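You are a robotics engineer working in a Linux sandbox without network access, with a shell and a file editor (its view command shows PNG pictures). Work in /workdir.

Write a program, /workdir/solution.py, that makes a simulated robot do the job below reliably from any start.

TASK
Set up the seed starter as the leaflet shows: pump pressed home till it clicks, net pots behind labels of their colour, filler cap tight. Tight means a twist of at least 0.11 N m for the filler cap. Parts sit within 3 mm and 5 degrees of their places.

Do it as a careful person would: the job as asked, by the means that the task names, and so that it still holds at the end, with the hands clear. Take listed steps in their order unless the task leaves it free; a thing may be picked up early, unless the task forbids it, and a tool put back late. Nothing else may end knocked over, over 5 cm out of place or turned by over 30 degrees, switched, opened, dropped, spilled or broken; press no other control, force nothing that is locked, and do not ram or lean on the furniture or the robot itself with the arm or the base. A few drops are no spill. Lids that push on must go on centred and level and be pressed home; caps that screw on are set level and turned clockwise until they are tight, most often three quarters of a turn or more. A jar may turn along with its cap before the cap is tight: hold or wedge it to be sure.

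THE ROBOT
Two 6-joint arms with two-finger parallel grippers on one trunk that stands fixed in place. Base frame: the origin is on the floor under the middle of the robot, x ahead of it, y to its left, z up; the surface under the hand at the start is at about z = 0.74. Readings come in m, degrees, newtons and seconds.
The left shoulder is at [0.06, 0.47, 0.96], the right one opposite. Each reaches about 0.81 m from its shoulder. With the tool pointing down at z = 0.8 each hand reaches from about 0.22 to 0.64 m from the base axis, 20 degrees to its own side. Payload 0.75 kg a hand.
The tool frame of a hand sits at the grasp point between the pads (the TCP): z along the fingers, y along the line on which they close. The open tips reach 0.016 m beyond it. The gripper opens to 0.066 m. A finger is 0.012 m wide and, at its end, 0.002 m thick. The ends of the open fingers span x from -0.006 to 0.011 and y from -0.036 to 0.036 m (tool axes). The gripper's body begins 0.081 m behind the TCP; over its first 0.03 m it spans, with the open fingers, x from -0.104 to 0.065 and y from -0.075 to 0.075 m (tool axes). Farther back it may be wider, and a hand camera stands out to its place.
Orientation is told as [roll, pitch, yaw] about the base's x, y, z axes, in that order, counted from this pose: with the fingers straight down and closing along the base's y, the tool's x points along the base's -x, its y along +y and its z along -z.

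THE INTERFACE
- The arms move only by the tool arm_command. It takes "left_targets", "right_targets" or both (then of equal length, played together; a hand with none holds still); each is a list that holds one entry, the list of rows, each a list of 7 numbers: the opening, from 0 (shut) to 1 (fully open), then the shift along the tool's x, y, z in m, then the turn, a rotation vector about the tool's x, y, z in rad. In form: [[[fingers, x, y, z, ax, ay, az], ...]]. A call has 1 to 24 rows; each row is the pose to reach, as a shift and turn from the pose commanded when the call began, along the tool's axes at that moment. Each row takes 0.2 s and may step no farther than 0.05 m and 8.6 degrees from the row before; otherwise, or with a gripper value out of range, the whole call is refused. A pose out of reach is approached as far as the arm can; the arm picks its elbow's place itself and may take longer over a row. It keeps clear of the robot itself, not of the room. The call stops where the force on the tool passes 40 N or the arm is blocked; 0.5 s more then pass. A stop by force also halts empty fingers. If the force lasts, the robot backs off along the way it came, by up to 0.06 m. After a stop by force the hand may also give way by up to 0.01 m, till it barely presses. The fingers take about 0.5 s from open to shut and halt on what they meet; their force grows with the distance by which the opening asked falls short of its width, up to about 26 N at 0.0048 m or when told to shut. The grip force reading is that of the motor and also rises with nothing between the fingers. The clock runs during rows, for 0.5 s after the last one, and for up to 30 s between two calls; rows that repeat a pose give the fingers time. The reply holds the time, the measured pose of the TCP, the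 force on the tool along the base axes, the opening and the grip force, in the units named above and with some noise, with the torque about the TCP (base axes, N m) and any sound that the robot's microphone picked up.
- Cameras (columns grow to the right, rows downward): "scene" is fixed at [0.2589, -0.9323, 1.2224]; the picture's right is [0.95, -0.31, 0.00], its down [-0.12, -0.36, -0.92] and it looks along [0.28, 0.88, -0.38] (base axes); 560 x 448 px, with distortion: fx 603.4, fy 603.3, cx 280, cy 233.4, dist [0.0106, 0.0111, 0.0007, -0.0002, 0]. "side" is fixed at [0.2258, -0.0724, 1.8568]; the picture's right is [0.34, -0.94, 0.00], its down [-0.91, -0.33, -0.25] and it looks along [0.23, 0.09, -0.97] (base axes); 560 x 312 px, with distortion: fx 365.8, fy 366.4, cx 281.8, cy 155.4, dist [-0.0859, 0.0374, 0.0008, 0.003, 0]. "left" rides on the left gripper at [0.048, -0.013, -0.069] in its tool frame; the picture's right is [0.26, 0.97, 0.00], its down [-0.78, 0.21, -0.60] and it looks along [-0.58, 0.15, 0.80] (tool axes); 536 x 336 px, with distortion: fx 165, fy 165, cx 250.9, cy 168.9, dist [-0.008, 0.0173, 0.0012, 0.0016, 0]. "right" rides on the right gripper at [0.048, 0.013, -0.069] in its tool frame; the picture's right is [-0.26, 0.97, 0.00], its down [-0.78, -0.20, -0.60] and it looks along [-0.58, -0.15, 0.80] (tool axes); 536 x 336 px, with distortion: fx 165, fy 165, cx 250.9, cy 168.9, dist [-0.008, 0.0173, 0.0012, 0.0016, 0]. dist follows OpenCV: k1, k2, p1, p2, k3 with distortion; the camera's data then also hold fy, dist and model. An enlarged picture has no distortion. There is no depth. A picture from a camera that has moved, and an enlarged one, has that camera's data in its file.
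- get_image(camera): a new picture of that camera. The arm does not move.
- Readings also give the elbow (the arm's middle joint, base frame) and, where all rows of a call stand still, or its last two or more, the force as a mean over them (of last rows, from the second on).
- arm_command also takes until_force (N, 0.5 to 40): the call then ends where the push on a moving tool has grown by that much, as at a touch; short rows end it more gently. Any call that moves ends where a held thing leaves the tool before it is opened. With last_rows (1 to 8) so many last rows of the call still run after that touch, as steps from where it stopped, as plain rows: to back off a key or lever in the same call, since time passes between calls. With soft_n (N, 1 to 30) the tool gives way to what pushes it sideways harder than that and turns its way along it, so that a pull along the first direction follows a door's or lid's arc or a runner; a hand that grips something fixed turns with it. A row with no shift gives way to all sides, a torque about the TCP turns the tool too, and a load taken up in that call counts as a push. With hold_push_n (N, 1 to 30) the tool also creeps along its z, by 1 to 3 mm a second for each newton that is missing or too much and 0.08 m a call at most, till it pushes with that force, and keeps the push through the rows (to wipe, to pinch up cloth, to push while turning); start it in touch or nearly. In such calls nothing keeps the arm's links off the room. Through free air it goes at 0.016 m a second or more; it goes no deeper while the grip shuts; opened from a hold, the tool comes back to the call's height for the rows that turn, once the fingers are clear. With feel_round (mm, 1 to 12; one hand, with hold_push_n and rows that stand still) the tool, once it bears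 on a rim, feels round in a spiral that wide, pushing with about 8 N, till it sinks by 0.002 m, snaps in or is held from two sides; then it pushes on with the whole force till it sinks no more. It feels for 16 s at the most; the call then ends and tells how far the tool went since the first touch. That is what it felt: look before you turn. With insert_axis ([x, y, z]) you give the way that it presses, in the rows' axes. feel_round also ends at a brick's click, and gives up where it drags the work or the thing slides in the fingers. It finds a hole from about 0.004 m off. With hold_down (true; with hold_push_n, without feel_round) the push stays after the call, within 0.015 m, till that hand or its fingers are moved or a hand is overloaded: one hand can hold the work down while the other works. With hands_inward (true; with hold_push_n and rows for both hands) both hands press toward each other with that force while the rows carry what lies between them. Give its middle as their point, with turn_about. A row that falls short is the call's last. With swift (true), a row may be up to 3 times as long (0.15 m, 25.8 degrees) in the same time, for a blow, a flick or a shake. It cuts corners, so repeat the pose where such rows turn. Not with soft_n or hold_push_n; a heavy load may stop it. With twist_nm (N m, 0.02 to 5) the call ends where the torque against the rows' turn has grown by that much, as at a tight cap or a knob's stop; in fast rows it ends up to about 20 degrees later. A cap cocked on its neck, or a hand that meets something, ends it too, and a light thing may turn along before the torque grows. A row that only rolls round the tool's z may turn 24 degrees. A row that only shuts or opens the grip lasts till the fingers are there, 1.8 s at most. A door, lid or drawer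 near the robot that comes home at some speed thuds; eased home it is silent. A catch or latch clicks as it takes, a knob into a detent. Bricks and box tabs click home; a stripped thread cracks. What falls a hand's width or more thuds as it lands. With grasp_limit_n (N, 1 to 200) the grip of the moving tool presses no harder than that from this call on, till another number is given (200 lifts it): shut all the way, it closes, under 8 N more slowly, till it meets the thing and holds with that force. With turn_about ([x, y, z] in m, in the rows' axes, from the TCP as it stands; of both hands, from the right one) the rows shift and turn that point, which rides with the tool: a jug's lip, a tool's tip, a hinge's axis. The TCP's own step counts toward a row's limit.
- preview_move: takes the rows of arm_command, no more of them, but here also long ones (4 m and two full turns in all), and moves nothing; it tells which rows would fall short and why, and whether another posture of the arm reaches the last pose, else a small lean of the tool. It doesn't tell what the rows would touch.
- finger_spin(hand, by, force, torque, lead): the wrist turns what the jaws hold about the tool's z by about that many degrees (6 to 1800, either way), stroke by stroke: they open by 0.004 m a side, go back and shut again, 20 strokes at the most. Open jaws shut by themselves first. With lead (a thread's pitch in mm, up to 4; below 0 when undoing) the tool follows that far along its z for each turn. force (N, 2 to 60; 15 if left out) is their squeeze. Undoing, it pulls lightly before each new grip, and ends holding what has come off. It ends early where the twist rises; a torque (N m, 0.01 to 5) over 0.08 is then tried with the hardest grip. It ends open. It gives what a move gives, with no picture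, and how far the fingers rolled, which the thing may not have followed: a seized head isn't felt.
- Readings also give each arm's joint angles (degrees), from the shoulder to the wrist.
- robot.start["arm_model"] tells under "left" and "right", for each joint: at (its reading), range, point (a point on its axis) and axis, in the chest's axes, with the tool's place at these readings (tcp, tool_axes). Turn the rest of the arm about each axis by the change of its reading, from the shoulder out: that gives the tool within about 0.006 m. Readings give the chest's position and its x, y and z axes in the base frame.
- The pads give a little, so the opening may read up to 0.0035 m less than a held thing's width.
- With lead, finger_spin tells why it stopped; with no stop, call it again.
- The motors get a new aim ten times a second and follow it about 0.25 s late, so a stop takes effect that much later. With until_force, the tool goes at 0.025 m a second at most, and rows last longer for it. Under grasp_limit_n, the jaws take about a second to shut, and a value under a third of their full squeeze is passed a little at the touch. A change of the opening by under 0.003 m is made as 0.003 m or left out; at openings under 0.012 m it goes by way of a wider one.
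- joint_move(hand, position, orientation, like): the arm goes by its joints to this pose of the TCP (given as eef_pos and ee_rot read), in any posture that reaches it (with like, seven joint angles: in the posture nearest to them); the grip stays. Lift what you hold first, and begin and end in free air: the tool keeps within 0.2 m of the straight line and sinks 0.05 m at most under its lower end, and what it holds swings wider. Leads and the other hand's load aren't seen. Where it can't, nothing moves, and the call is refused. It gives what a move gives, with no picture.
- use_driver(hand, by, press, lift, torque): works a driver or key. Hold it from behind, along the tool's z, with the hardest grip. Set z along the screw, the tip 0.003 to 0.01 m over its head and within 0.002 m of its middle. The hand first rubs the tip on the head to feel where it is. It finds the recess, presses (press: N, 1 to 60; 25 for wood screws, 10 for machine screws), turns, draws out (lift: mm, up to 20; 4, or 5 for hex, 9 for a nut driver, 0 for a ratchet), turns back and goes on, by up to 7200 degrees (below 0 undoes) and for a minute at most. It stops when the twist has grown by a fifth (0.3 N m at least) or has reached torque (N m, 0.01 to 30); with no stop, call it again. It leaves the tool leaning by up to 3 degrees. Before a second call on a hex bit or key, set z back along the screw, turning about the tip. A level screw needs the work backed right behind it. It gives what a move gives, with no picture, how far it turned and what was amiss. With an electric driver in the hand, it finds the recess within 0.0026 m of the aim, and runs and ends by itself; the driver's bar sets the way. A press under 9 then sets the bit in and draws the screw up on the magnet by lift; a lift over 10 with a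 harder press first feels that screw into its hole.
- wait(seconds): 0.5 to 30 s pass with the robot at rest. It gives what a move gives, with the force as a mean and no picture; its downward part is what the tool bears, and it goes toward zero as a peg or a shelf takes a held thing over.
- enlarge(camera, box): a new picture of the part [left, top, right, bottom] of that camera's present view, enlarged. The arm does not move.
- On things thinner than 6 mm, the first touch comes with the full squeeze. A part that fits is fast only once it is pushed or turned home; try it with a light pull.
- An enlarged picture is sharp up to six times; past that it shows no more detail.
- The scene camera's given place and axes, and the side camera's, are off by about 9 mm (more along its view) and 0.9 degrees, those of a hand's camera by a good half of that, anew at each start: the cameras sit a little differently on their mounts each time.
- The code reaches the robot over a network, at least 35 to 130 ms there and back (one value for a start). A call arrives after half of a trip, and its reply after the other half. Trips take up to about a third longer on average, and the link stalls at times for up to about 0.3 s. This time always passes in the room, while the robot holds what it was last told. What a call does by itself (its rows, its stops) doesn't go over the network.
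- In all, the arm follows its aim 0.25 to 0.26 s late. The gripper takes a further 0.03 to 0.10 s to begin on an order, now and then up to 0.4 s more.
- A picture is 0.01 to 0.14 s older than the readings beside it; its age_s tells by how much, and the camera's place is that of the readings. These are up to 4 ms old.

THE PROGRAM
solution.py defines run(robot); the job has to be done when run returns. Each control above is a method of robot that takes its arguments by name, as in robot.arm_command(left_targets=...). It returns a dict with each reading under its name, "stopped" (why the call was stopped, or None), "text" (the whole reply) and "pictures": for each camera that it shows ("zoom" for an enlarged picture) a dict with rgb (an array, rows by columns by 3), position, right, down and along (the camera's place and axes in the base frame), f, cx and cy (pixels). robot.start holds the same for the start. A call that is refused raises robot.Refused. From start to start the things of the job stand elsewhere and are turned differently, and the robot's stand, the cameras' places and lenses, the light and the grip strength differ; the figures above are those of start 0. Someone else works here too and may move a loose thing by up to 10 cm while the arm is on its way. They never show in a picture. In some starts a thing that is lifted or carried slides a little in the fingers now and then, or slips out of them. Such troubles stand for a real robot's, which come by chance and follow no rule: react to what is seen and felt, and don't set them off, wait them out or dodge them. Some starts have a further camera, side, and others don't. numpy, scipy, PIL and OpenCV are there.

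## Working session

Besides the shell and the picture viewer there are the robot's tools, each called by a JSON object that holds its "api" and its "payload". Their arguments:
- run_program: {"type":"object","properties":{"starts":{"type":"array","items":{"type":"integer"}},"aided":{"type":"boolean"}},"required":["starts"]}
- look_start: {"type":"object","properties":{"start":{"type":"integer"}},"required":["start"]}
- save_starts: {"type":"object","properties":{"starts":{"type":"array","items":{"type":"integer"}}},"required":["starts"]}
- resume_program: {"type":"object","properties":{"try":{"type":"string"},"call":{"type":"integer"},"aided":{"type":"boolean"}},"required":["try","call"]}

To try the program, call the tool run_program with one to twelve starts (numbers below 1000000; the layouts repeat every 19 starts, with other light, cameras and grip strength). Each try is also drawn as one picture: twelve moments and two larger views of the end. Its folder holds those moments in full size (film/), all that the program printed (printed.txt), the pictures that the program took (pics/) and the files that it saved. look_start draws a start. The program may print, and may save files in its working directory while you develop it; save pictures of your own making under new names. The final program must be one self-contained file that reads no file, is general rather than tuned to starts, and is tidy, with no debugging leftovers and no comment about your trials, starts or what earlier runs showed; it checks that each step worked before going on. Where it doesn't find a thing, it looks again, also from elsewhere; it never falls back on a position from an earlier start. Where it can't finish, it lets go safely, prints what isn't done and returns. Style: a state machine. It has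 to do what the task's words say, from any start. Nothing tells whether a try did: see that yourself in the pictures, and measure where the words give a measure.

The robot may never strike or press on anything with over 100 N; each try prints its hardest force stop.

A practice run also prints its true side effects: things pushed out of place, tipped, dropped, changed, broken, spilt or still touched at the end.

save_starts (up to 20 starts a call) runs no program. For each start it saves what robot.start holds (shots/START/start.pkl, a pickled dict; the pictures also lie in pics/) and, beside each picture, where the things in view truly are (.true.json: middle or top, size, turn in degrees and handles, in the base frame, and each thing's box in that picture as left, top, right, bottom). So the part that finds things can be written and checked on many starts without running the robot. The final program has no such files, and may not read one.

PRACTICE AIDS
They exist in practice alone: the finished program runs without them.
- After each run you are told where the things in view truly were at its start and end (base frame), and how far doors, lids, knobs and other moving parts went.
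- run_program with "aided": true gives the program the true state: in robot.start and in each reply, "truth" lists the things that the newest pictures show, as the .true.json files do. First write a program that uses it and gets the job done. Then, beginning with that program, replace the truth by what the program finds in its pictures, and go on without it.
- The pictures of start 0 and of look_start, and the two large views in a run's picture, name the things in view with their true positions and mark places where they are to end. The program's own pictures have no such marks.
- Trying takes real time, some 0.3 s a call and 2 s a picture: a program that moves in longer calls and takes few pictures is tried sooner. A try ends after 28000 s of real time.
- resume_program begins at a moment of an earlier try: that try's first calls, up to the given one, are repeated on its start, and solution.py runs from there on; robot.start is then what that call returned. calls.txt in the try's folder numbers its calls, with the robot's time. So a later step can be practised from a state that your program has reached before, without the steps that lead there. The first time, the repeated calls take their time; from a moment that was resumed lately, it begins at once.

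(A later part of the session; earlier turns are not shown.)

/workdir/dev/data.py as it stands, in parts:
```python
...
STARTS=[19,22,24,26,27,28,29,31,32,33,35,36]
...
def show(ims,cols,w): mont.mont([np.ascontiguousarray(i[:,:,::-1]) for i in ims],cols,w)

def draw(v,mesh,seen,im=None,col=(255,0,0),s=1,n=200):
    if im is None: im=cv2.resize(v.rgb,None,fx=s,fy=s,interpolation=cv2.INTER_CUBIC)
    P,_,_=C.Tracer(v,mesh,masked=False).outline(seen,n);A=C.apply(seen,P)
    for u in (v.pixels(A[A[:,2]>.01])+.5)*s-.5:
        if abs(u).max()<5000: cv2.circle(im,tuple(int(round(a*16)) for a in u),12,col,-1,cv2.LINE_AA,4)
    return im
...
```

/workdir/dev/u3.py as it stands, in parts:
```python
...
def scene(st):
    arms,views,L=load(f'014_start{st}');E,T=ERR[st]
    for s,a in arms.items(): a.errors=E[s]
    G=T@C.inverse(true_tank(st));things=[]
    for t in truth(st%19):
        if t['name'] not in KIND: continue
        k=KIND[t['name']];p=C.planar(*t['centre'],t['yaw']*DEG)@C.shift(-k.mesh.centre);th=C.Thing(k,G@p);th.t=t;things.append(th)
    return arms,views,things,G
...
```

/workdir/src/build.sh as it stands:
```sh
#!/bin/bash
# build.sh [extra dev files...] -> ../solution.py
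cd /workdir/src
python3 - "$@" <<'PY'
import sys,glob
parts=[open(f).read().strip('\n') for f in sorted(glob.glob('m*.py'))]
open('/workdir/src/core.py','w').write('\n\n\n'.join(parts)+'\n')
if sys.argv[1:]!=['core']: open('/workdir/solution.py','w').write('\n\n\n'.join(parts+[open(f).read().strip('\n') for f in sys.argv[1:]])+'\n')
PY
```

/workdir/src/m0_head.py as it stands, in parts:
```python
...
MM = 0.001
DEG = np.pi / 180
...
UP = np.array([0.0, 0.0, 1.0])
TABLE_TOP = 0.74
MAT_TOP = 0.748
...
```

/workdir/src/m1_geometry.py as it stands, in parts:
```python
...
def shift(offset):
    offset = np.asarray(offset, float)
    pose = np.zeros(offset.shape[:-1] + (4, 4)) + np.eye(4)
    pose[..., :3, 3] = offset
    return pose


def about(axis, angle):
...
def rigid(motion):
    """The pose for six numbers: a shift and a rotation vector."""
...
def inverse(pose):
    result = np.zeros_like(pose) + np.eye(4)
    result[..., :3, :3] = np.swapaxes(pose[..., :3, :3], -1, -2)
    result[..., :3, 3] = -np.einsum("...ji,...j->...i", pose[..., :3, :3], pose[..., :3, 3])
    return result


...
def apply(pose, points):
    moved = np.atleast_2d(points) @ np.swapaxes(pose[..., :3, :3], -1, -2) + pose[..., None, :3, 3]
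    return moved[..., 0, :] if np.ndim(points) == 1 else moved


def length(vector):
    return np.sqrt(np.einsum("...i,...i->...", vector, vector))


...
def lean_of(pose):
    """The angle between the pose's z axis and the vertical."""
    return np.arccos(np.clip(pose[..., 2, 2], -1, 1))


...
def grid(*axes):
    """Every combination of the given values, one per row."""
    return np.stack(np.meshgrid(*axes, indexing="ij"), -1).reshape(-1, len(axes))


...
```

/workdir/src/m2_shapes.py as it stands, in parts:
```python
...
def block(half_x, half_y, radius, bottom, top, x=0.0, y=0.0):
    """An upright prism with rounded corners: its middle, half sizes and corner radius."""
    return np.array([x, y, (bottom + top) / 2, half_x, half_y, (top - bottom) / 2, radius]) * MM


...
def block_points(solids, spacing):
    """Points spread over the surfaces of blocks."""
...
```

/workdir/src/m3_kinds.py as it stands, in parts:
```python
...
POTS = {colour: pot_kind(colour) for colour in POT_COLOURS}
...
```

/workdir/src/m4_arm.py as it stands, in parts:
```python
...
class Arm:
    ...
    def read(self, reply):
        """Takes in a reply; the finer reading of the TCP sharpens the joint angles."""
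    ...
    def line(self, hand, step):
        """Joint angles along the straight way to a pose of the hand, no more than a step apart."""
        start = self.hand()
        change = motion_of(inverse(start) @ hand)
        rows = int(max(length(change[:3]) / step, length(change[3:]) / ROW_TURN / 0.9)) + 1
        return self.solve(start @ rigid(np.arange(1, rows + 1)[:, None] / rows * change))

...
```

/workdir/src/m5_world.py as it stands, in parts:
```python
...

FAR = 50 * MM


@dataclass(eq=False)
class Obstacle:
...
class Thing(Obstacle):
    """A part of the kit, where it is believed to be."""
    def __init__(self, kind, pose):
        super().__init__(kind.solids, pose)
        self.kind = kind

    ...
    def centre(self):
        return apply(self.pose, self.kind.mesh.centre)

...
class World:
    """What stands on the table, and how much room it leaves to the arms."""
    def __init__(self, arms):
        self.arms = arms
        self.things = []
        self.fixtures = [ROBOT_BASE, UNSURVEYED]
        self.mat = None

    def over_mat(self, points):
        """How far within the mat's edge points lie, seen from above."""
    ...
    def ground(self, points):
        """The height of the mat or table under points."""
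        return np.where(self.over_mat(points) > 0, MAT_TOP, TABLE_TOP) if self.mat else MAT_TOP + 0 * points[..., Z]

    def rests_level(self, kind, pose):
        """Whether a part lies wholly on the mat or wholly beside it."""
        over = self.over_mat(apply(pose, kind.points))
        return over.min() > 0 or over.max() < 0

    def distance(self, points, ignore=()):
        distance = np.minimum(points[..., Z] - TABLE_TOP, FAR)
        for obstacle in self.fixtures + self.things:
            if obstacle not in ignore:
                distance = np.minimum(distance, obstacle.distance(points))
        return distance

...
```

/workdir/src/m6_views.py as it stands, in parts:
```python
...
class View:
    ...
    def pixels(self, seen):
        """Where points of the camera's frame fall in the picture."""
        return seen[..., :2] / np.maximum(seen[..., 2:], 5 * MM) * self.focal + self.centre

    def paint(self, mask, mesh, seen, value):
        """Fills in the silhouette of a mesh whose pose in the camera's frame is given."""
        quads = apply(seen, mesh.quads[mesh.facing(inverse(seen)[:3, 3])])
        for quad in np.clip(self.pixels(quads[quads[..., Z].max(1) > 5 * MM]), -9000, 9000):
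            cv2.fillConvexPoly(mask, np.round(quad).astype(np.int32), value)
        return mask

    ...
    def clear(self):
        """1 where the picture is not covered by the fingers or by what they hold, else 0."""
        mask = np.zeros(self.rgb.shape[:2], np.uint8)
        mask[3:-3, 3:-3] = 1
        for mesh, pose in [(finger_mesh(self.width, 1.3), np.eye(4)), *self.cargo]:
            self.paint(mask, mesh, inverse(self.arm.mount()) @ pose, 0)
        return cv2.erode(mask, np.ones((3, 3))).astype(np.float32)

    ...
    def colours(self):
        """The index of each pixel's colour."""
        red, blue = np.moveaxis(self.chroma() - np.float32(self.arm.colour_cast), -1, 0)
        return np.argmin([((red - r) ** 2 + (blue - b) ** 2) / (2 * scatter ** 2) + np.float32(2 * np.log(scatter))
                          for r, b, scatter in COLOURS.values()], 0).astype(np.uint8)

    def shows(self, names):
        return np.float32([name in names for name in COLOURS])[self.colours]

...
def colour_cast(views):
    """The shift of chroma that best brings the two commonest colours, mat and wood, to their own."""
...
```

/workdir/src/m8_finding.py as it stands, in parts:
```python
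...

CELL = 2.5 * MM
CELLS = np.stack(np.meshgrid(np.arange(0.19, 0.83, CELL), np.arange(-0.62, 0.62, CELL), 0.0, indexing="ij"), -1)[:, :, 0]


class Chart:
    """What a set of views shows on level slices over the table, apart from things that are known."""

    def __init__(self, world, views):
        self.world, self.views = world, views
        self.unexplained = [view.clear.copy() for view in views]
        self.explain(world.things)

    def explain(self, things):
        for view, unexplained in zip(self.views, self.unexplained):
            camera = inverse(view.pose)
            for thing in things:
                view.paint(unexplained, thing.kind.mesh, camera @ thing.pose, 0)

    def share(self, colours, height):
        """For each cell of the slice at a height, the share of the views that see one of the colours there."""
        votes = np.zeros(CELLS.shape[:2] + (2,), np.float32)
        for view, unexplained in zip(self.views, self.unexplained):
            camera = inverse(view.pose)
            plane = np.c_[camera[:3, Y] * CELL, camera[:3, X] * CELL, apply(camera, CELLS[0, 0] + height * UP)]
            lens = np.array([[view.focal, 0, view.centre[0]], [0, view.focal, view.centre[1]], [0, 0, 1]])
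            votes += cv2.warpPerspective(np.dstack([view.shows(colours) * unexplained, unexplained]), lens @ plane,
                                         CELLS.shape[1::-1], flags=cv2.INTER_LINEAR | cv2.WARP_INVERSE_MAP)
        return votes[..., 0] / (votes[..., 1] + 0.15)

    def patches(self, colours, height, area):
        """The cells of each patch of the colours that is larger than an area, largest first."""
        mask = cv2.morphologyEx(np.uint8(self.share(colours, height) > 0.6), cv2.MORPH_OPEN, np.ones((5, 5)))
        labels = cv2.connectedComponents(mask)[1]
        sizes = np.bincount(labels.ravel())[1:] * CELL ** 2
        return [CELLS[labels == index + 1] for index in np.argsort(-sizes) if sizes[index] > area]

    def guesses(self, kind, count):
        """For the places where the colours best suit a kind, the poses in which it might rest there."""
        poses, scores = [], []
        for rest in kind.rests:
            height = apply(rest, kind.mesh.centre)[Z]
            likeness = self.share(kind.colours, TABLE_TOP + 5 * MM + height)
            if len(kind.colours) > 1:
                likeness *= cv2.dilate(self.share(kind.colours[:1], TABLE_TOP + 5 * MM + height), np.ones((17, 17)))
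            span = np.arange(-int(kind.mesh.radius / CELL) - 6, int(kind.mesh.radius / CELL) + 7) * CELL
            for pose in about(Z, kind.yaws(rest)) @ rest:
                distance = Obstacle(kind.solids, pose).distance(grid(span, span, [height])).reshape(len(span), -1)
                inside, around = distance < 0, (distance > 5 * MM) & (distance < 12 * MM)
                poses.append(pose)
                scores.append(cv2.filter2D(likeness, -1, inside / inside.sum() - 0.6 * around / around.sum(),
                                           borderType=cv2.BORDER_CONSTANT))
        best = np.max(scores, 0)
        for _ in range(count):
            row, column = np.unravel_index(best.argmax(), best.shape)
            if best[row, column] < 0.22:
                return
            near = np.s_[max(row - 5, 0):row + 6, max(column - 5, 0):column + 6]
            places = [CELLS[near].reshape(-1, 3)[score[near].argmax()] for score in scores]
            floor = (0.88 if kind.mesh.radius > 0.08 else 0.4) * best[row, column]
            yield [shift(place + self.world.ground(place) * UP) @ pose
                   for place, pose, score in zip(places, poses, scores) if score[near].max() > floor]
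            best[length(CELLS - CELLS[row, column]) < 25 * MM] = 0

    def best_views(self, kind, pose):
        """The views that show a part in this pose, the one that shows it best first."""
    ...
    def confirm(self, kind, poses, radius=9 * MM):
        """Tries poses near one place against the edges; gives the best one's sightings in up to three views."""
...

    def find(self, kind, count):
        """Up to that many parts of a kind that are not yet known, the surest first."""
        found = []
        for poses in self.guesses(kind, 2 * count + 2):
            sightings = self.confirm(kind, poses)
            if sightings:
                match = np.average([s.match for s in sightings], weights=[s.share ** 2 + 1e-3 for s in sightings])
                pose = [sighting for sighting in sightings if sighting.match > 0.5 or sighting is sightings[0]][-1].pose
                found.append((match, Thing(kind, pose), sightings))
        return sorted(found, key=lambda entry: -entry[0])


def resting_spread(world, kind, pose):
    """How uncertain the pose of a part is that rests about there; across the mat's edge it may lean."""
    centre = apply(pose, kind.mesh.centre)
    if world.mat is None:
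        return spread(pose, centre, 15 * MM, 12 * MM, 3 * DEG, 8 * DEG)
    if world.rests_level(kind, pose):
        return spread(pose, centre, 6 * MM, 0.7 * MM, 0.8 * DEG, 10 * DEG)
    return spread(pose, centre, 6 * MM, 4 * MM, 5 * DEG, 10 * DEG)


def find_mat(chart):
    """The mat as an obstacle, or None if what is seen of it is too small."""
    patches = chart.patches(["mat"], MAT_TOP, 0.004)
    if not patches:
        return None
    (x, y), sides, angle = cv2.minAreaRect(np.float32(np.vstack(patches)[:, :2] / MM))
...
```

View /workdir/tmp/x.png

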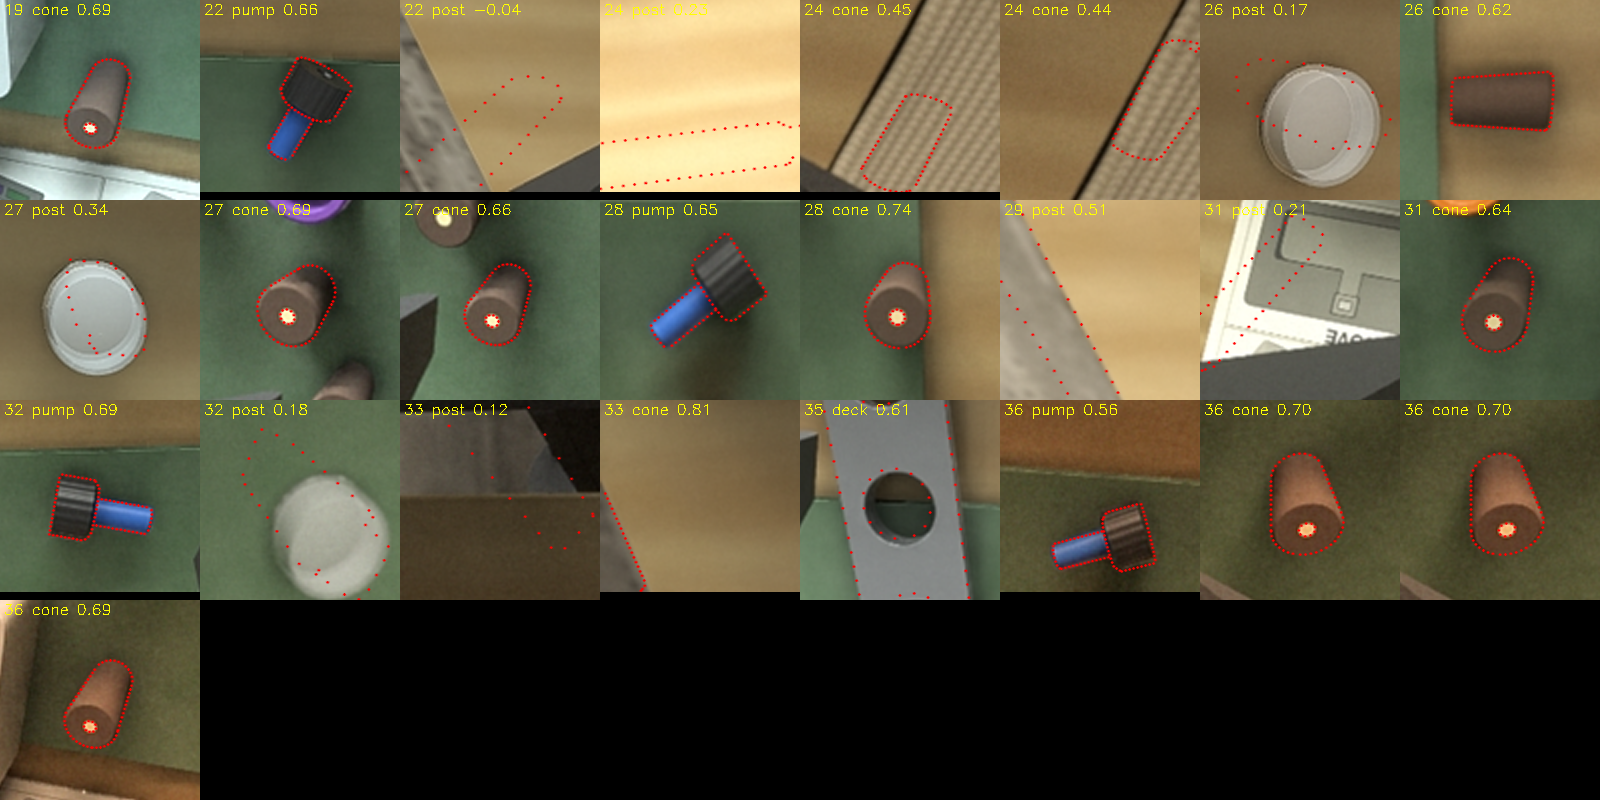

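```bash
cd /workdir; python3 - <<'E'
p='src/m5_world.py';s=open(p).read()
s=s.replace('''    def distance(self, points, ignore=()):''','''    def settled(self, kind, pose):
        """The pose in which a part comes to rest there; across the mat's edge it may tip."""
        weight = apply(pose, kind.points.mean(0))
        angles = np.arange(-18, 19, 1.5) * DEG if self.mat and not self.rests_level(kind, pose) else [0.0]
        turns = grid([0], [0], [0], angles, angles, [0])
        poses = shift(weight) @ rigid(turns) @ shift(-weight) @ pose
        points = apply(poses, kind.mesh.vertices if len(turns) == 1 else kind.points)
        rises = (self.ground(points) - points[..., Z]).max(1)
        best = np.argmin(rises + 0.002 * length(turns))
        return shift(rises[best] * UP) @ poses[best]

    def distance(self, points, ignore=()):''')
s=s.replace("""        self.mat = None
""","""        self.mat = None
        self.table = (CELLS[..., X] < 0.72) & (np.abs(CELLS[..., Y]) < 0.5)
""")
s=s.replace('''FAR = 50 * MM
''','''FAR = 50 * MM
CELL = 2.5 * MM
CELLS = grid(np.arange(252) * CELL + 0.19, np.arange(-248, 248) * CELL, [0.0]).reshape(252, -1, 3)
''')
open(p,'w').write(s)
p='src/m8_finding.py';s=open(p).read()
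s=s.replace('''CELL = 2.5 * MM
CELLS = np.stack(np.meshgrid(np.arange(0.19, 0.83, CELL), np.arange(-0.62, 0.62, CELL), 0.0, indexing="ij"), -1)[:, :, 0]


''','')
s=s.replace("best = np.max(scores, 0)\n","best = np.max(scores, 0) * self.world.table\n")
s=s.replace("""            yield [shift(place + self.world.ground(place) * UP) @ pose
                   for place, pose, score in zip(places, poses, scores) if score[near].max() > floor]
            best[length(CELLS - CELLS[row, column]) < 25 * MM] = 0""","""            yield [self.world.settled(kind, shift(place + MAT_TOP * UP) @ pose)
                   for place, pose, score in zip(places, poses, scores) if score[near].max() > floor]
            best[length(CELLS - CELLS[row, column]) < max(22 * MM, 0.5 * kind.mesh.radius)] = 0""")
a=s.index("    def find(self, kind, count):");b=s.index("def resting_spread")
s=s[:a]+'''    def find(self, kind, count):
        """Up to that many parts of a kind that are not yet known, the surest first."""
        candidates = []
        for poses in self.guesses(kind, 2 * count + 3):
            sightings = self.confirm(kind, poses)
            if sightings and sightings[0].match > 0.5 and sightings[0].share > 0.5 and tint(sightings[0], kind) > 0.4:
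                match = np.average([each.match for each in sightings], weights=[each.share ** 2 for each in sightings])
                candidates.append((match, [each.pose for each in sightings if each.match > 0.5][-1], sightings))
        found = []
        for match, pose, sightings in sorted(candidates, key=lambda candidate: -candidate[0]):
            thing = Thing(kind, pose)
            thing.match, thing.sightings = match, sightings
            if match > 0.45 and all(other.distance(thing.points).min() > -5 * MM
                                    and length(other.centre - thing.centre) > 15 * MM
                                    for other in self.world.things + found):
                found.append(thing)
        return found[:count]


def tint(sighting, kind):
    """The share of a sighted part that has the colours of its kind."""
    view = sighting.view
    mask = view.paint(np.zeros_like(view.clear), kind.mesh, sighting.seen, 1) * view.clear
    return (view.shows(kind.colours) * mask).sum() / (mask.sum() + 1)


'''+s[b:]
s+='''

def find_leaflet(chart, mat):
    """The leaflet behind the mat, as a leaning wall to keep clear of."""
    behind = apply(mat.pose, block_points(mat.solids, 0.1))[:, X].max()
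    pale = np.uint8((chart.share(["mat", "wood", "brown"], TABLE_TOP) < 0.1) & (chart.share(["pale"], TABLE_TOP) > 0.5))
    pale = cv2.morphologyEx(pale * (CELLS[..., X] > behind - 10 * MM), cv2.MORPH_OPEN, np.ones((5, 21)))
    labels = cv2.connectedComponents(pale)[1]
    cells = CELLS[labels == 1 + np.bincount(labels.ravel(), minlength=2)[1:].argmax()]
    if len(cells) * CELL ** 2 < 0.003:
        cells = grid([behind + 20 * MM], mat.pose[Y, 3] + np.array([-0.2, 0.3]), [0.0])
    front = cells[cells[:, X] < cells[:, X].min() + 35 * MM]
    half = np.ptp(front[:, Y]) / 2 / MM + 5
    foot = [front[:, X].min(), (front[:, Y].min() + front[:, Y].max()) / 2, TABLE_TOP]
    return Obstacle([block(100, half, 0, 0, 330, 100)], shift(foot) @ about(Y, 12 * DEG))


def find_table(chart, leaflet):
    """The cells of the table on which a part may stand."""
    cells = np.vstack(chart.patches(["wood", "mat"], TABLE_TOP, 0.01))
    table = np.zeros(CELLS.shape[:2], np.uint8)
    cv2.fillConvexPoly(table, cv2.convexHull(np.int32(np.round((cells - CELLS[0, 0]) / CELL))[:, 1::-1].copy()), 1)
    return (cv2.erode(table, np.ones((15, 15))) > 0) & (leaflet.distance(CELLS + TABLE_TOP * UP) > 5 * MM)
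'''
open(p,'w').write(s)
E
src/build.sh core; cd dev; export OMP_NUM_THREADS=1 OPENBLAS_NUM_THREADS=1; cat > u5.py <<'E'
from u3 import *
import time
cv2.setNumThreads(1)
ims=[]
for st in [int(a) for a in sys.argv[1:]] or STARTS:
    arms,views,things,G=scene(st);w=C.World(list(arms.values()));sv=[v for v in views if v.note=='survey']
    for a in arms.values(): a.colour_cast=C.colour_cast([v for v in sv if v.arm is a])
    t0=time.time();ch=C.Chart(w,sv);w.mat=C.find_mat(ch);tank=[t for t in things if t.kind is C.TANK];w.things+=tank;ch.explain(tank)
    lf=C.find_leaflet(ch,w.mat);w.table=C.find_table(ch,lf);line=[str(np.r_[lf.pose[:2,3],lf.solids[0][4]].round(3).tolist())]
    for k,n in [(C.HOOD,1),(C.DECK,1),*[(p,1) for p in C.POTS.values()],(C.CAP,1),(C.PUMP,1),(C.DOME,3),(C.CONE,3),(C.POST,1)]:
        f=ch.find(k,n+1);s=k.name.split()[-1][:4]+':'
        for i,th in enumerate(f):
            m,sg=th.match,th.sightings
            tt=min([t for t in things if t.kind is k],key=lambda t:C.length(t.centre-th.centre));e=C.length(tt.centre-th.centre)*1e3;tl=np.degrees(C.lean_of(th.pose))
            if i<n:
                s+=' %.2f/%.0f'%(m,e)+('' if abs(tl-tt.t['tilt'])<4 else '(tilt %d vs %d)'%(tl,tt.t['tilt']));w.things.append(th);ch.explain([th])
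            else: s+=' [%.2f]'%m
            if e>4 or m<.6 or abs(tl-tt.t['tilt'])>12 or k is C.POST:
                    g=sg[0];u=g.view.pixels(C.apply(g.seen,k.mesh.centre));im=draw(g.view,k.mesh,g.seen,s=2,n=100);u=np.clip(u*2,100,[972,572]).astype(int);im=im[u[1]-100:u[1]+100,u[0]-100:u[0]+100].copy();cv2.putText(im,f'{st} {k.name[-4:]} {m:.2f}',(3,14),0,.5,(255,255,0));ims.append(im)
        if len(f)<n: s+=' MISSING'
        line.append(s)
    print(st,'%.1fs'%(time.time()-t0),' '.join(line))
if ims: show(ims[:32],8,200)
E
python3 u5.py
```

```text
19 17.0s [0.735, 0.019, 0.214] hood: 0.93/2 [0.72] deck: 0.94/1 pot: 0.85/1 pot: 0.88/2 pot: 0.94/2 cap: 0.87/1 pump: 0.80/1 dome: 0.85/3 0.83/2 0.82/2 cone: 0.77/1 0.76/2 0.70/1 post: 0.75/1 [0.47]
22 15.1s [0.742, -0.025, 0.215] hood: 0.95/1 [0.65] deck: 0.77/2 pot: 0.84/1 pot: 0.87/2 pot: 0.93/2 cap: 0.85/2 pump: 0.66/3 dome: 0.93/3 0.89/1 0.86/2 cone: 0.86/1 0.81/1 0.73/2 post: MISSING
24 14.7s [0.752, -0.001, 0.211] hood: 0.93/1 [0.66] deck: 0.76/2 pot: 0.76/3 pot: 0.86/2 pot: 0.91/1 cap: 0.83/3 pump: 0.79/3 dome: 0.90/2 0.86/1 0.85/2 cone: 0.88/3 0.88/3 0.84/1 post: 0.57/1
26 15.0s [0.735, -0.035, 0.215] hood: 0.95/2 [0.66] deck: 0.87/2 pot: 0.81/1 pot: 0.87/2 pot: 0.93/2 cap: 0.86/1 pump: 0.79/2 dome: 0.94/1 0.85/0 0.84/1 cone: 0.85/2 0.79/2 0.64/4(tilt 81 vs 87) post: MISSING
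27 15.7s [0.72, -0.01, 0.215] hood: 0.93/1 [0.71] deck: 0.92/1 pot: 0.86/3 pot: 0.89/1 pot: 0.90/1 cap: 0.83/2 pump: 0.78/2 dome: 0.90/2 0.90/1 0.89/2 cone: 0.75/3 0.69/1 0.66/1 post: 0.74/1
28 15.7s [0.725, -0.041, 0.211] hood: 0.91/1 [0.66] deck: 0.93/1 pot: 0.84/2 pot: 0.88/2 pot: 0.93/1 cap: 0.84/3 pump: 0.65/3 dome: 0.90/1 0.87/3 0.79/2 cone: 0.75/1 0.74/4 0.71/1 post: 0.73/2
29 14.6s [0.72, -0.05, 0.215] hood: 0.93/3 [0.57] deck: 0.94/1 pot: 0.82/2 pot: 0.89/2 pot: 0.86/2 cap: 0.85/1 pump: 0.67/2 dome: 0.90/3 0.84/2 0.81/3 cone: 0.74/2 0.71/1 0.71/1 post: 0.75/3
31 16.9s [0.748, -0.014, 0.216] hood: 0.93/2 [0.63] deck: 0.80/1 pot: 0.79/1 pot: 0.88/2 pot: 0.92/1 cap: 0.85/2 pump: 0.70/2 dome: 0.86/2 0.85/2 0.83/3 cone: 0.75/2 0.71/2 0.66/2 post: MISSING
32 15.5s [0.75, -0.179, 0.106] hood: 0.91/2 [0.64] deck: 0.80/1 pot: 0.83/2 pot: 0.88/2 pot: 0.93/2 cap: 0.84/2 pump: 0.69/1 dome: 0.81/3 0.79/2 0.76/3 cone: 0.85/1 0.83/2 0.78/2 post: MISSING
33 13.5s [0.79, 0.131, 0.214] hood: 0.92/1 [0.70] deck: 0.81/1 pot: 0.84/3 pot: 0.92/2 pot: 0.89/1 cap: 0.85/1 pump: 0.78/1 dome: 0.88/1 0.87/2 0.84/1 cone: 0.74/1 0.71/2 0.63/3 post: MISSING
35 16.2s [0.725, 0.116, 0.214] hood: 0.93/3 [0.67] deck: 0.88/2 pot: 0.87/2 pot: 0.91/1 pot: 0.88/2 cap: 0.90/1 pump: 0.76/1 dome: 0.87/2 0.86/1 0.74/4(tilt 3 vs 12) cone: 0.80/1 0.74/1 0.64/3 post: 0.75/1
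36 14.1s [0.725, -0.074, 0.219] hood: 0.95/1 [0.68] deck: 0.88/2 pot: 0.78/1 pot: 0.87/2 pot: 0.93/1 cap: 0.83/2 pump: 0.56/2 dome: 0.94/1 0.85/1 0.83/2 cone: 0.70/1 0.69/1 0.56/1 post: 0.74/2
```

View /workdir/tmp/x.png

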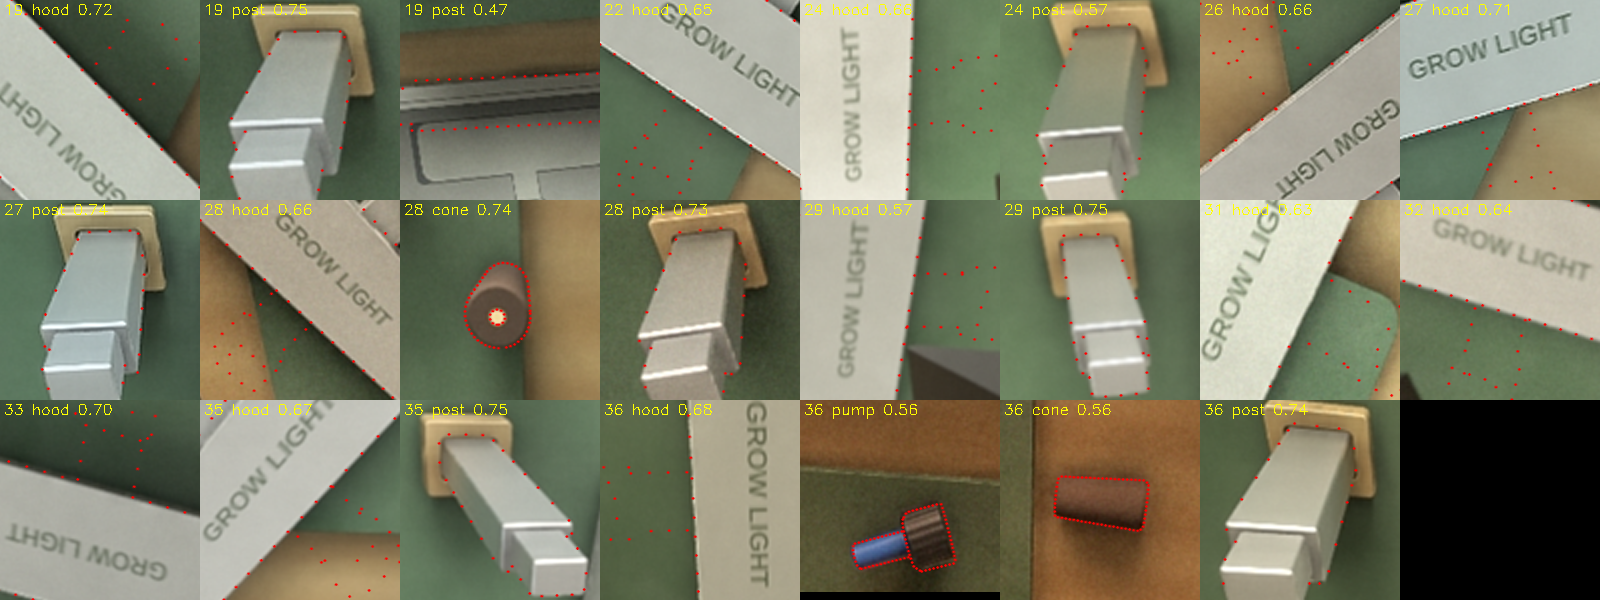

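```bash
cd /workdir/dev; export OMP_NUM_THREADS=1 OPENBLAS_NUM_THREADS=1; cat > u6.py <<'E'
from u3 import *
cv2.setNumThreads(1)
ims=[];k=C.POST
for st in (22,26,31,32,33):
    arms,views,things,G=scene(st);w=C.World(list(arms.values()));sv=[v for v in views if v.note=='survey']
    for a in arms.values(): a.colour_cast=C.colour_cast([v for v in sv if v.arm is a])
    ch=C.Chart(w,sv);w.mat=C.find_mat(ch);lf=C.find_leaflet(ch,w.mat);w.table=C.find_table(ch,lf)
    w.things+=[t for t in things if t.kind is not k and t.t['tilt']<20];ch.explain(w.things);tt=[t for t in things if t.kind is k][0]
    for poses in ch.guesses(k,3):
        sg=ch.confirm(k,poses);print(st,len(poses),(C.apply(poses[0],k.mesh.centre)-tt.centre)*1e3,[(round(g.match,2),round(g.share,2),round(float(C.tint(g,k)),2),round(C.length(C.apply(g.pose,k.mesh.centre)-tt.centre)*1e3)) for g in sg].__repr__().replace('np.float64',''))
    for v in ch.best_views(k,tt.pose)[:3]: ims.append(draw(v,k.mesh,C.inverse(v.pose)@tt.pose))
show(ims,5,320)
E
python3 u6.py
```

```text
22 17 [  22.55 -389.89   -7.9 ] [((-0.04), np.float32(0.55), 0.3, 382)]
22 17 [-142.45  775.11   -7.9 ] [((-0.03), np.float32(0.5), 0.25, 780), ((-0.12), np.float32(0.46), 0.23, 780)]
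22 17 [-252.45  770.11   -7.9 ] [((-0.06), np.float32(0.55), 0.36, 809)]
26 17 [ 143.53 -382.12   -7.85] [((-0.06), np.float32(0.49), 0.39, 419)]
26 17 [-123.97  775.38   -7.85] [((-0.01), np.float32(0.43), 0.27, 786)]
26 17 [   3.53 -379.62   -7.85] [((0.01), np.float32(0.42), 0.15, 387)]
31 17 [ 127.93 -375.61   -7.78] [((0.05), np.float32(0.49), 0.23, 398)]
31 17 [-154.57  774.39   -7.78] [((0.03), np.float32(0.41), 0.39, 797)]
31 17 [180.28 411.74  -9.38] [((0.03), np.float32(1.0), 0.26, 454)]
32 17 [  -9.47 -380.82   -8.03] [((-0.05), np.float32(0.52), 0.25, 382)]
32 17 [-121.82  344.33   -9.63] [((0.12), np.float32(1.0), 0.49, 370), ((0.12), np.float32(0.77), 0.33, 370)]
32 17 [-219.47  771.68   -8.03] [((-0.06), np.float32(0.51), 0.47, 803)]
33 17 [-366.45   91.23   -7.81] [((0.03), np.float32(0.48), 0.57, 382), ((-0.03), np.float32(0.26), 0.0, 383)]
33 17 [-366.45  293.73   -7.81] [((0.1), np.float32(0.46), 0.57, 470), ((0.09), np.float32(0.36), 0.0, 468)]
33 17 [-366.45  211.23   -7.81] [((0.14), np.float32(0.48), 0.67, 427), ((0.01), np.float32(0.2), 0.0, 428)]
```

View /workdir/tmp/x.png

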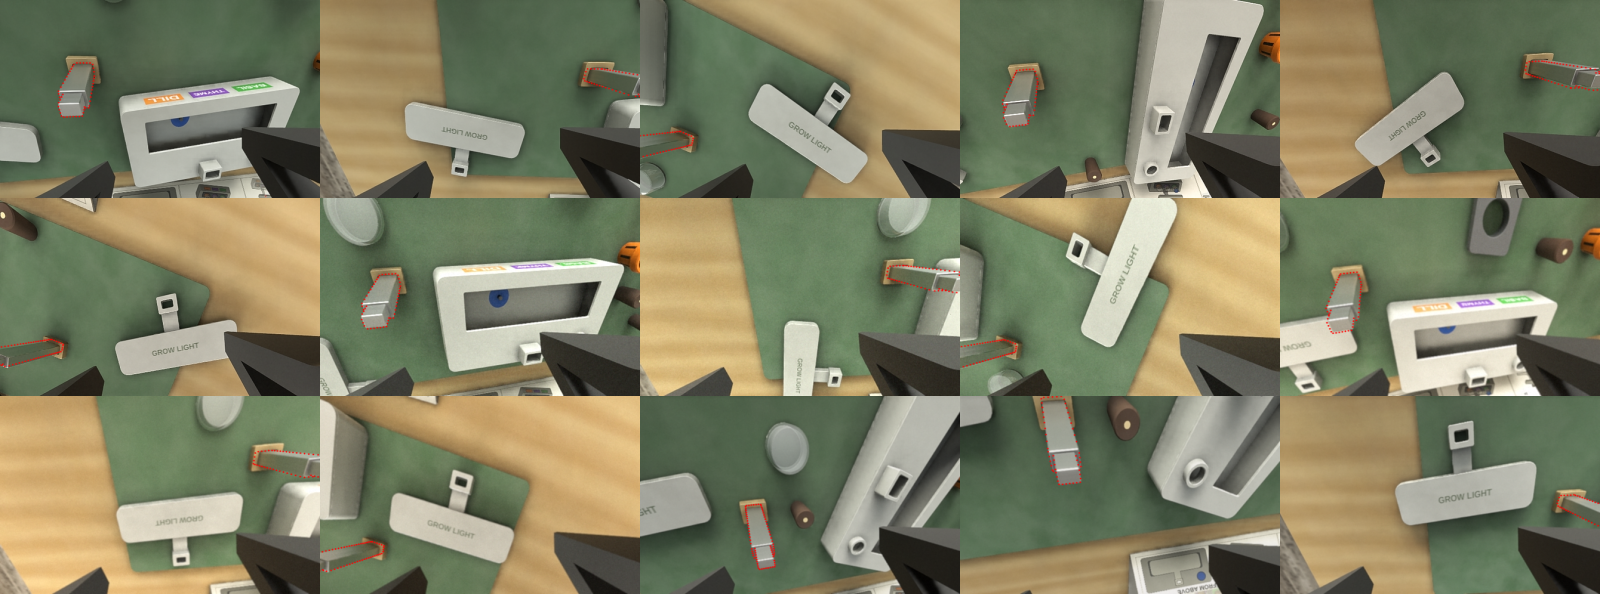

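```bash
cd /workdir; python3 - <<'E'
p='src/m8_finding.py';s=open(p).read()
s=s.replace('''            camera = inverse(view.pose)
            plane = np.c_[camera[:3, Y] * CELL, camera[:3, X] * CELL, apply(camera, CELLS[0, 0] + height * UP)]
            lens = np.array([[view.focal, 0, view.centre[0]], [0, view.focal, view.centre[1]], [0, 0, 1]])
            votes += cv2.warpPerspective(np.dstack([view.shows(colours) * unexplained, unexplained]), lens @ plane,
                                         CELLS.shape[1::-1], flags=cv2.INTER_LINEAR | cv2.WARP_INVERSE_MAP)
''','''            votes += cv2.warpPerspective(np.dstack([view.shows(colours) * unexplained, unexplained]),
                                         np.linalg.inv(view.homography(height)), CELLS.shape[1::-1])
''')
s=s.replace('''    def __init__(self, world, views):
        self.world, self.views = world, views
        self.unexplained = [view.clear.copy() for view in views]
        self.explain(world.things)
''','''    def __init__(self, world, views):
        self.world, self.views = world, views
        self.unexplained = [view.clear * cv2.warpPerspective(np.float32(world.table), view.homography(TABLE_TOP),
                                                             view.clear.shape[::-1]) for view in views]
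        self.explain(world.things)
''')
s=s.replace("""    front = cells[cells[:, X] < cells[:, X].min() + 35 * MM]
    half = np.ptp(front[:, Y]) / 2 / MM + 5
    foot = [front[:, X].min(), (front[:, Y].min() + front[:, Y].max()) / 2, TABLE_TOP]
    return Obstacle([block(100, half, 0, 0, 330, 100)], shift(foot) @ about(Y, 12 * DEG))
""","""    right, left = np.percentile(cells[:, Y], [2, 98])
    foot = shift([cells[:, X].min(), (left + right) / 2, TABLE_TOP])
    return Obstacle([block(100, max((left - right) / 2 / MM, 210) + 10, 0, 0, 330, 100)], foot @ about(Y, 12 * DEG))
""")
s=s.replace("(cv2.erode(table, np.ones((15, 15))) > 0) & (leaflet.distance(CELLS + TABLE_TOP * UP) > 5 * MM)","(cv2.erode(table, np.ones((11, 11))) > 0) & (leaflet.distance(CELLS + TABLE_TOP * UP) > 2 * MM)")
s=s.replace("""            height = apply(rest, kind.mesh.centre)[Z]
""","""            height = apply(rest, kind.mesh.centre)[Z]
            height += 1.2 * max(0, height - 30 * MM)
""")
open(p,'w').write(s)
p='src/m6_views.py';s=open(p).read()
s=s.replace('''    def paint(self, mask''','''    def homography(self, height):
        """The map from the cells over the table, at a height, to the picture."""
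        camera = inverse(self.pose)
        plane = np.c_[camera[:3, Y] * CELL, camera[:3, X] * CELL, apply(camera, CELLS[0, 0] + height * UP)]
        return np.array([[self.focal, 0, self.centre[0]], [0, self.focal, self.centre[1]], [0, 0, 1]]) @ plane

    def paint(self, mask''')
open(p,'w').write(s)
p='src/m5_world.py';s=open(p).read()
s=s.replace("self.table = (CELLS[..., X] < 0.72) & (np.abs(CELLS[..., Y]) < 0.5)","self.table = np.ones(CELLS.shape[:2], bool)")
open(p,'w').write(s)
E
src/build.sh core; cd dev; export OMP_NUM_THREADS=1 OPENBLAS_NUM_THREADS=1; sed -i 's/w.table=C.find_table(ch,lf);line/w.table=C.find_table(ch,lf);ch=C.Chart(w,sv);line/; s/f=ch.find(k,n+1)/f=ch.find(k,n)/' u5.py; (python3 u5.py 19 22 24 26 27 28 > /tmp/a.txt &  python3 u5.py 29 31 32 33 35 36 > /tmp/b.txt; wait); cat /tmp/a.txt /tmp/b.txt | sed 's/hood.*cone/cone/'; python3 -m cProfile -s cumtime u5.py 22 | grep core.py | head -22 | cut -c1-120
```

```text
19 12.2s [0.735, 0.021, 0.22] cone: 0.77/1 0.76/2 0.70/1 post: MISSING
22 11.7s [0.742, -0.026, 0.22] cone: 0.86/1 0.81/1 0.73/2 post: 0.70/1
24 12.4s [0.752, 0.0, 0.22] cone: 0.88/3 0.88/3 0.84/1 post: 0.57/1
26 11.7s [0.735, -0.036, 0.22] cone: 0.85/2 0.79/2 0.64/4(tilt 81 vs 87) post: 0.62/2
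27 12.3s [0.72, -0.01, 0.22] cone: 0.75/3 0.69/1 0.66/1 post: 0.75/1
28 12.2s [0.725, -0.042, 0.22] cone: 0.75/1 0.74/4 0.71/1 post: 0.73/2
29 12.3s [0.72, -0.049, 0.22] cone: 0.75/2 0.71/1 0.71/1 post: 0.77/3
31 12.3s [0.748, -0.014, 0.22] cone: 0.75/2 0.71/2 0.66/2 post: 0.71/2
32 12.1s [0.75, -0.173, 0.22] cone: 0.85/1 0.83/2 0.78/2 post: MISSING
33 12.3s [0.79, 0.131, 0.22] cone: 0.74/1 0.71/2 0.63/3 post: 0.79/1
35 12.4s [0.725, 0.12, 0.22] cone: 0.80/1 0.74/1 0.64/3 post: 0.75/1
36 12.1s [0.725, -0.078, 0.22] cone: 0.70/1 0.69/1 0.56/1 post: 0.76/2
       10    0.003    0.000   14.093    1.409 core.py:1181(find)
       57    0.020    0.000    9.025    0.158 core.py:1150(confirm)
      275    0.001    0.000    6.674    0.024 core.py:1167(<genexpr>)
      219    0.009    0.000    6.673    0.030 core.py:1170(refine)
      515    0.218    0.000    6.397    0.012 core.py:995(fit)
     3720    0.101    0.000    5.164    0.001 core.py:947(outline)
       67    0.064    0.001    4.968    0.074 core.py:1111(guesses)
    28613    0.472    0.000    4.023    0.000 core.py:169(hides)
     2055    0.185    0.000    3.409    0.002 core.py:976(edges)
     3720    0.236    0.000    3.248    0.001 core.py:183(outline)
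     1664    0.112    0.000    3.019    0.002 core.py:956(scan)
     1168    0.045    0.000    1.661    0.001 core.py:695(settled)
       33    0.041    0.001    1.459    0.044 core.py:1096(share)
     2555    0.214    0.000    1.160    0.000 core.py:681(over_mat)
     1168    0.020    0.000    1.133    0.001 core.py:686(ground)
    10777    0.166    0.000    0.865    0.000 core.py:49(rigid)
    50359    0.635    0.000    0.786    0.000 core.py:77(apply)
     1664    0.088    0.000    0.626    0.000 core.py:841(orientation)
     3432    0.003    0.000    0.618    0.000 core.py:790(pose)
     3432    0.006    0.000    0.616    0.000 core.py:529(camera)
   117181    0.230    0.000    0.543    0.000 core.py:82(length)
     6239    0.144    0.000    0.474    0.000 core.py:59(motion_of)
```

```bash
cd /workdir; python3 - <<'E'
p='src/m8_finding.py';s=open(p).read()
a=s.index("    def share(self");b=s.index("    def guesses")
s=s[:a]+'''    def share(self, colours, *heights):
        """For each cell of the slices at some heights, the share of the views that see one of the colours there."""
        votes = np.zeros(CELLS.shape[:2] + (2,), np.float32)
        for view, unexplained in zip(self.views, self.unexplained):
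            ballot = np.dstack([view.shows(colours) * unexplained, unexplained])
            for height in heights:
                votes += cv2.warpPerspective(ballot, np.linalg.inv(view.homography(height)), CELLS.shape[1::-1])
        return votes[..., 0] / (votes[..., 1] + 0.15 * len(heights) ** 2)

    def patches(self, colours, height, area):
        """The cells of each patch of the colours that is larger than an area."""
        mask = cv2.morphologyEx(np.uint8(self.share(colours, height) > 0.6), cv2.MORPH_OPEN, np.ones((5, 5)))
        labels = cv2.connectedComponents(mask)[1]
        return [CELLS[labels == label] for label in np.flatnonzero(np.bincount(labels.ravel()) * CELL ** 2 > area) if label]

'''+s[b:]
s=s.replace("""            height += 1.2 * max(0, height - 30 * MM)
            likeness = self.share(kind.colours, TABLE_TOP + 5 * MM + height)
            if len(kind.colours) > 1:
                likeness *= cv2.dilate(self.share(kind.colours[:1], TABLE_TOP + 5 * MM + height), np.ones((17, 17)))
""","""            slices = TABLE_TOP + 5 * MM + height * np.array([1.0] if height < 40 * MM else [0.6, 1.1, 1.6])
            likeness = self.share(kind.colours, *slices)
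            if len(kind.colours) > 1:
                likeness *= cv2.dilate(self.share(kind.colours[:1], *slices), np.ones((17, 17)))
""")
a=s.index("def find_leaflet");b=s.index("def find_table")
s=s[:a]+'''def find_leaflet(chart, mat):
    """The leaflet behind the mat, as a leaning wall to keep clear of."""
    behind, middle = apply(mat.pose, block_points(mat.solids, 0.1))[:, X].max(), mat.pose[Y, 3]
    patches = [cells for cells in chart.patches(["pale"], TABLE_TOP, 0.0015)
               if cells[:, X].max() > CELLS[-3, 0, X] and abs(cells[:, Y].mean() - middle) < 0.35]
    cells = np.vstack(patches or [grid([behind + 20 * MM], [middle - 0.3, middle + 0.3], [0.0])])
    cells = cells[cells[:, X] > behind + 15 * MM]
    right, left = np.percentile(cells[:, Y], [2, 98])
    foot = shift([cells[:, X].min(), (left + right) / 2, TABLE_TOP])
    return Obstacle([block(100, max((left - right) / 2 / MM, 210) + 10, 0, 0, 330, 100)], foot @ about(Y, 12 * DEG))


'''+s[b:]
open(p,'w').write(s)
E
src/build.sh core; cd dev; export OMP_NUM_THREADS=1 OPENBLAS_NUM_THREADS=1; (python3 u5.py 19 22 24 26 27 28 > /tmp/a.txt &  python3 u5.py 29 31 32 33 35 36 > /tmp/b.txt; wait); cat /tmp/a.txt /tmp/b.txt | sed 's/hood.*cone/cone/'; sed -i 's/(22,26,31,32,33)/(19,32)/; s/w.table=C.find_table(ch,lf)$/w.table=C.find_table(ch,lf);ch=C.Chart(w,sv)/' u6.py; python3 u6.py
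```

```text
19 11.6s [0.732, 0.023, 0.22] cone: 0.77/1 0.76/2 0.70/1 post: 0.76/2
22 11.3s [0.74, -0.026, 0.22] cone: 0.86/1 0.81/1 0.73/2 post: 0.71/1
24 12.2s [0.75, 0.003, 0.22] cone: 0.88/3 0.88/3 0.84/1 post: 0.57/1
26 12.4s [0.732, -0.036, 0.22] cone: 0.85/2 0.79/2 0.64/4(tilt 81 vs 87) post: 0.62/2
27 11.9s [0.718, -0.01, 0.22] cone: 0.75/3 0.69/1 0.66/1 post: 0.74/1
28 11.2s [0.72, -0.044, 0.22] cone: 0.75/1 0.74/4 0.71/1 post: 0.73/2
29 11.4s [0.712, -0.049, 0.22] cone: 0.75/2 0.71/1 0.71/1 post: 0.75/3
31 11.6s [0.745, -0.014, 0.22] cone: 0.75/2 0.71/2 0.66/2 post: 0.71/2
32 12.1s [0.725, -0.064, 0.22] cone: 0.85/1 0.83/2 0.78/2 post: 0.61/1
33 12.1s [0.788, 0.131, 0.22] cone: 0.74/1 0.71/2 0.63/3 post: 0.81/1
35 12.1s [0.722, 0.119, 0.22] cone: 0.80/1 0.74/1 0.64/3 post: 0.75/1
36 11.2s [0.722, -0.076, 0.22] cone: 0.70/1 0.69/1 0.56/1 post: 0.74/2
19 17 [ 2.48 -4.59 -0.3 ] [((0.84), np.float32(1.0), 0.97, 1), ((0.61), np.float32(0.64), 0.75, 1), ((0.7), np.float32(0.73), 0.9, 2)]
19 47 [214.98  45.41  -8.3 ] []
19 16 [-47.52 150.41 -64.3 ] [((0.34), np.float32(0.95), 0.98, 180), ((0.01), np.float32(0.24), 0.71, 178), ((0.42), np.float32(0.53), 0.94, 179)]
32 19 [ 0.53 -0.82 -0.03] [((0.67), np.float32(1.0), 0.97, 1), ((0.56), np.float32(0.66), 0.63, 1), ((0.52), np.float32(0.69), 0.79, 1)]
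32 23 [-116.97  344.18   -0.03] [((0.31), np.float32(1.0), 0.56, 364), ((0.23), np.float32(0.64), 0.46, 364)]
32 68 [263.03 366.68 -72.03] [((0.61), np.float32(1.0), 0.5, 459), ((-0.01), np.float32(0.73), 0.89, 459)]
```

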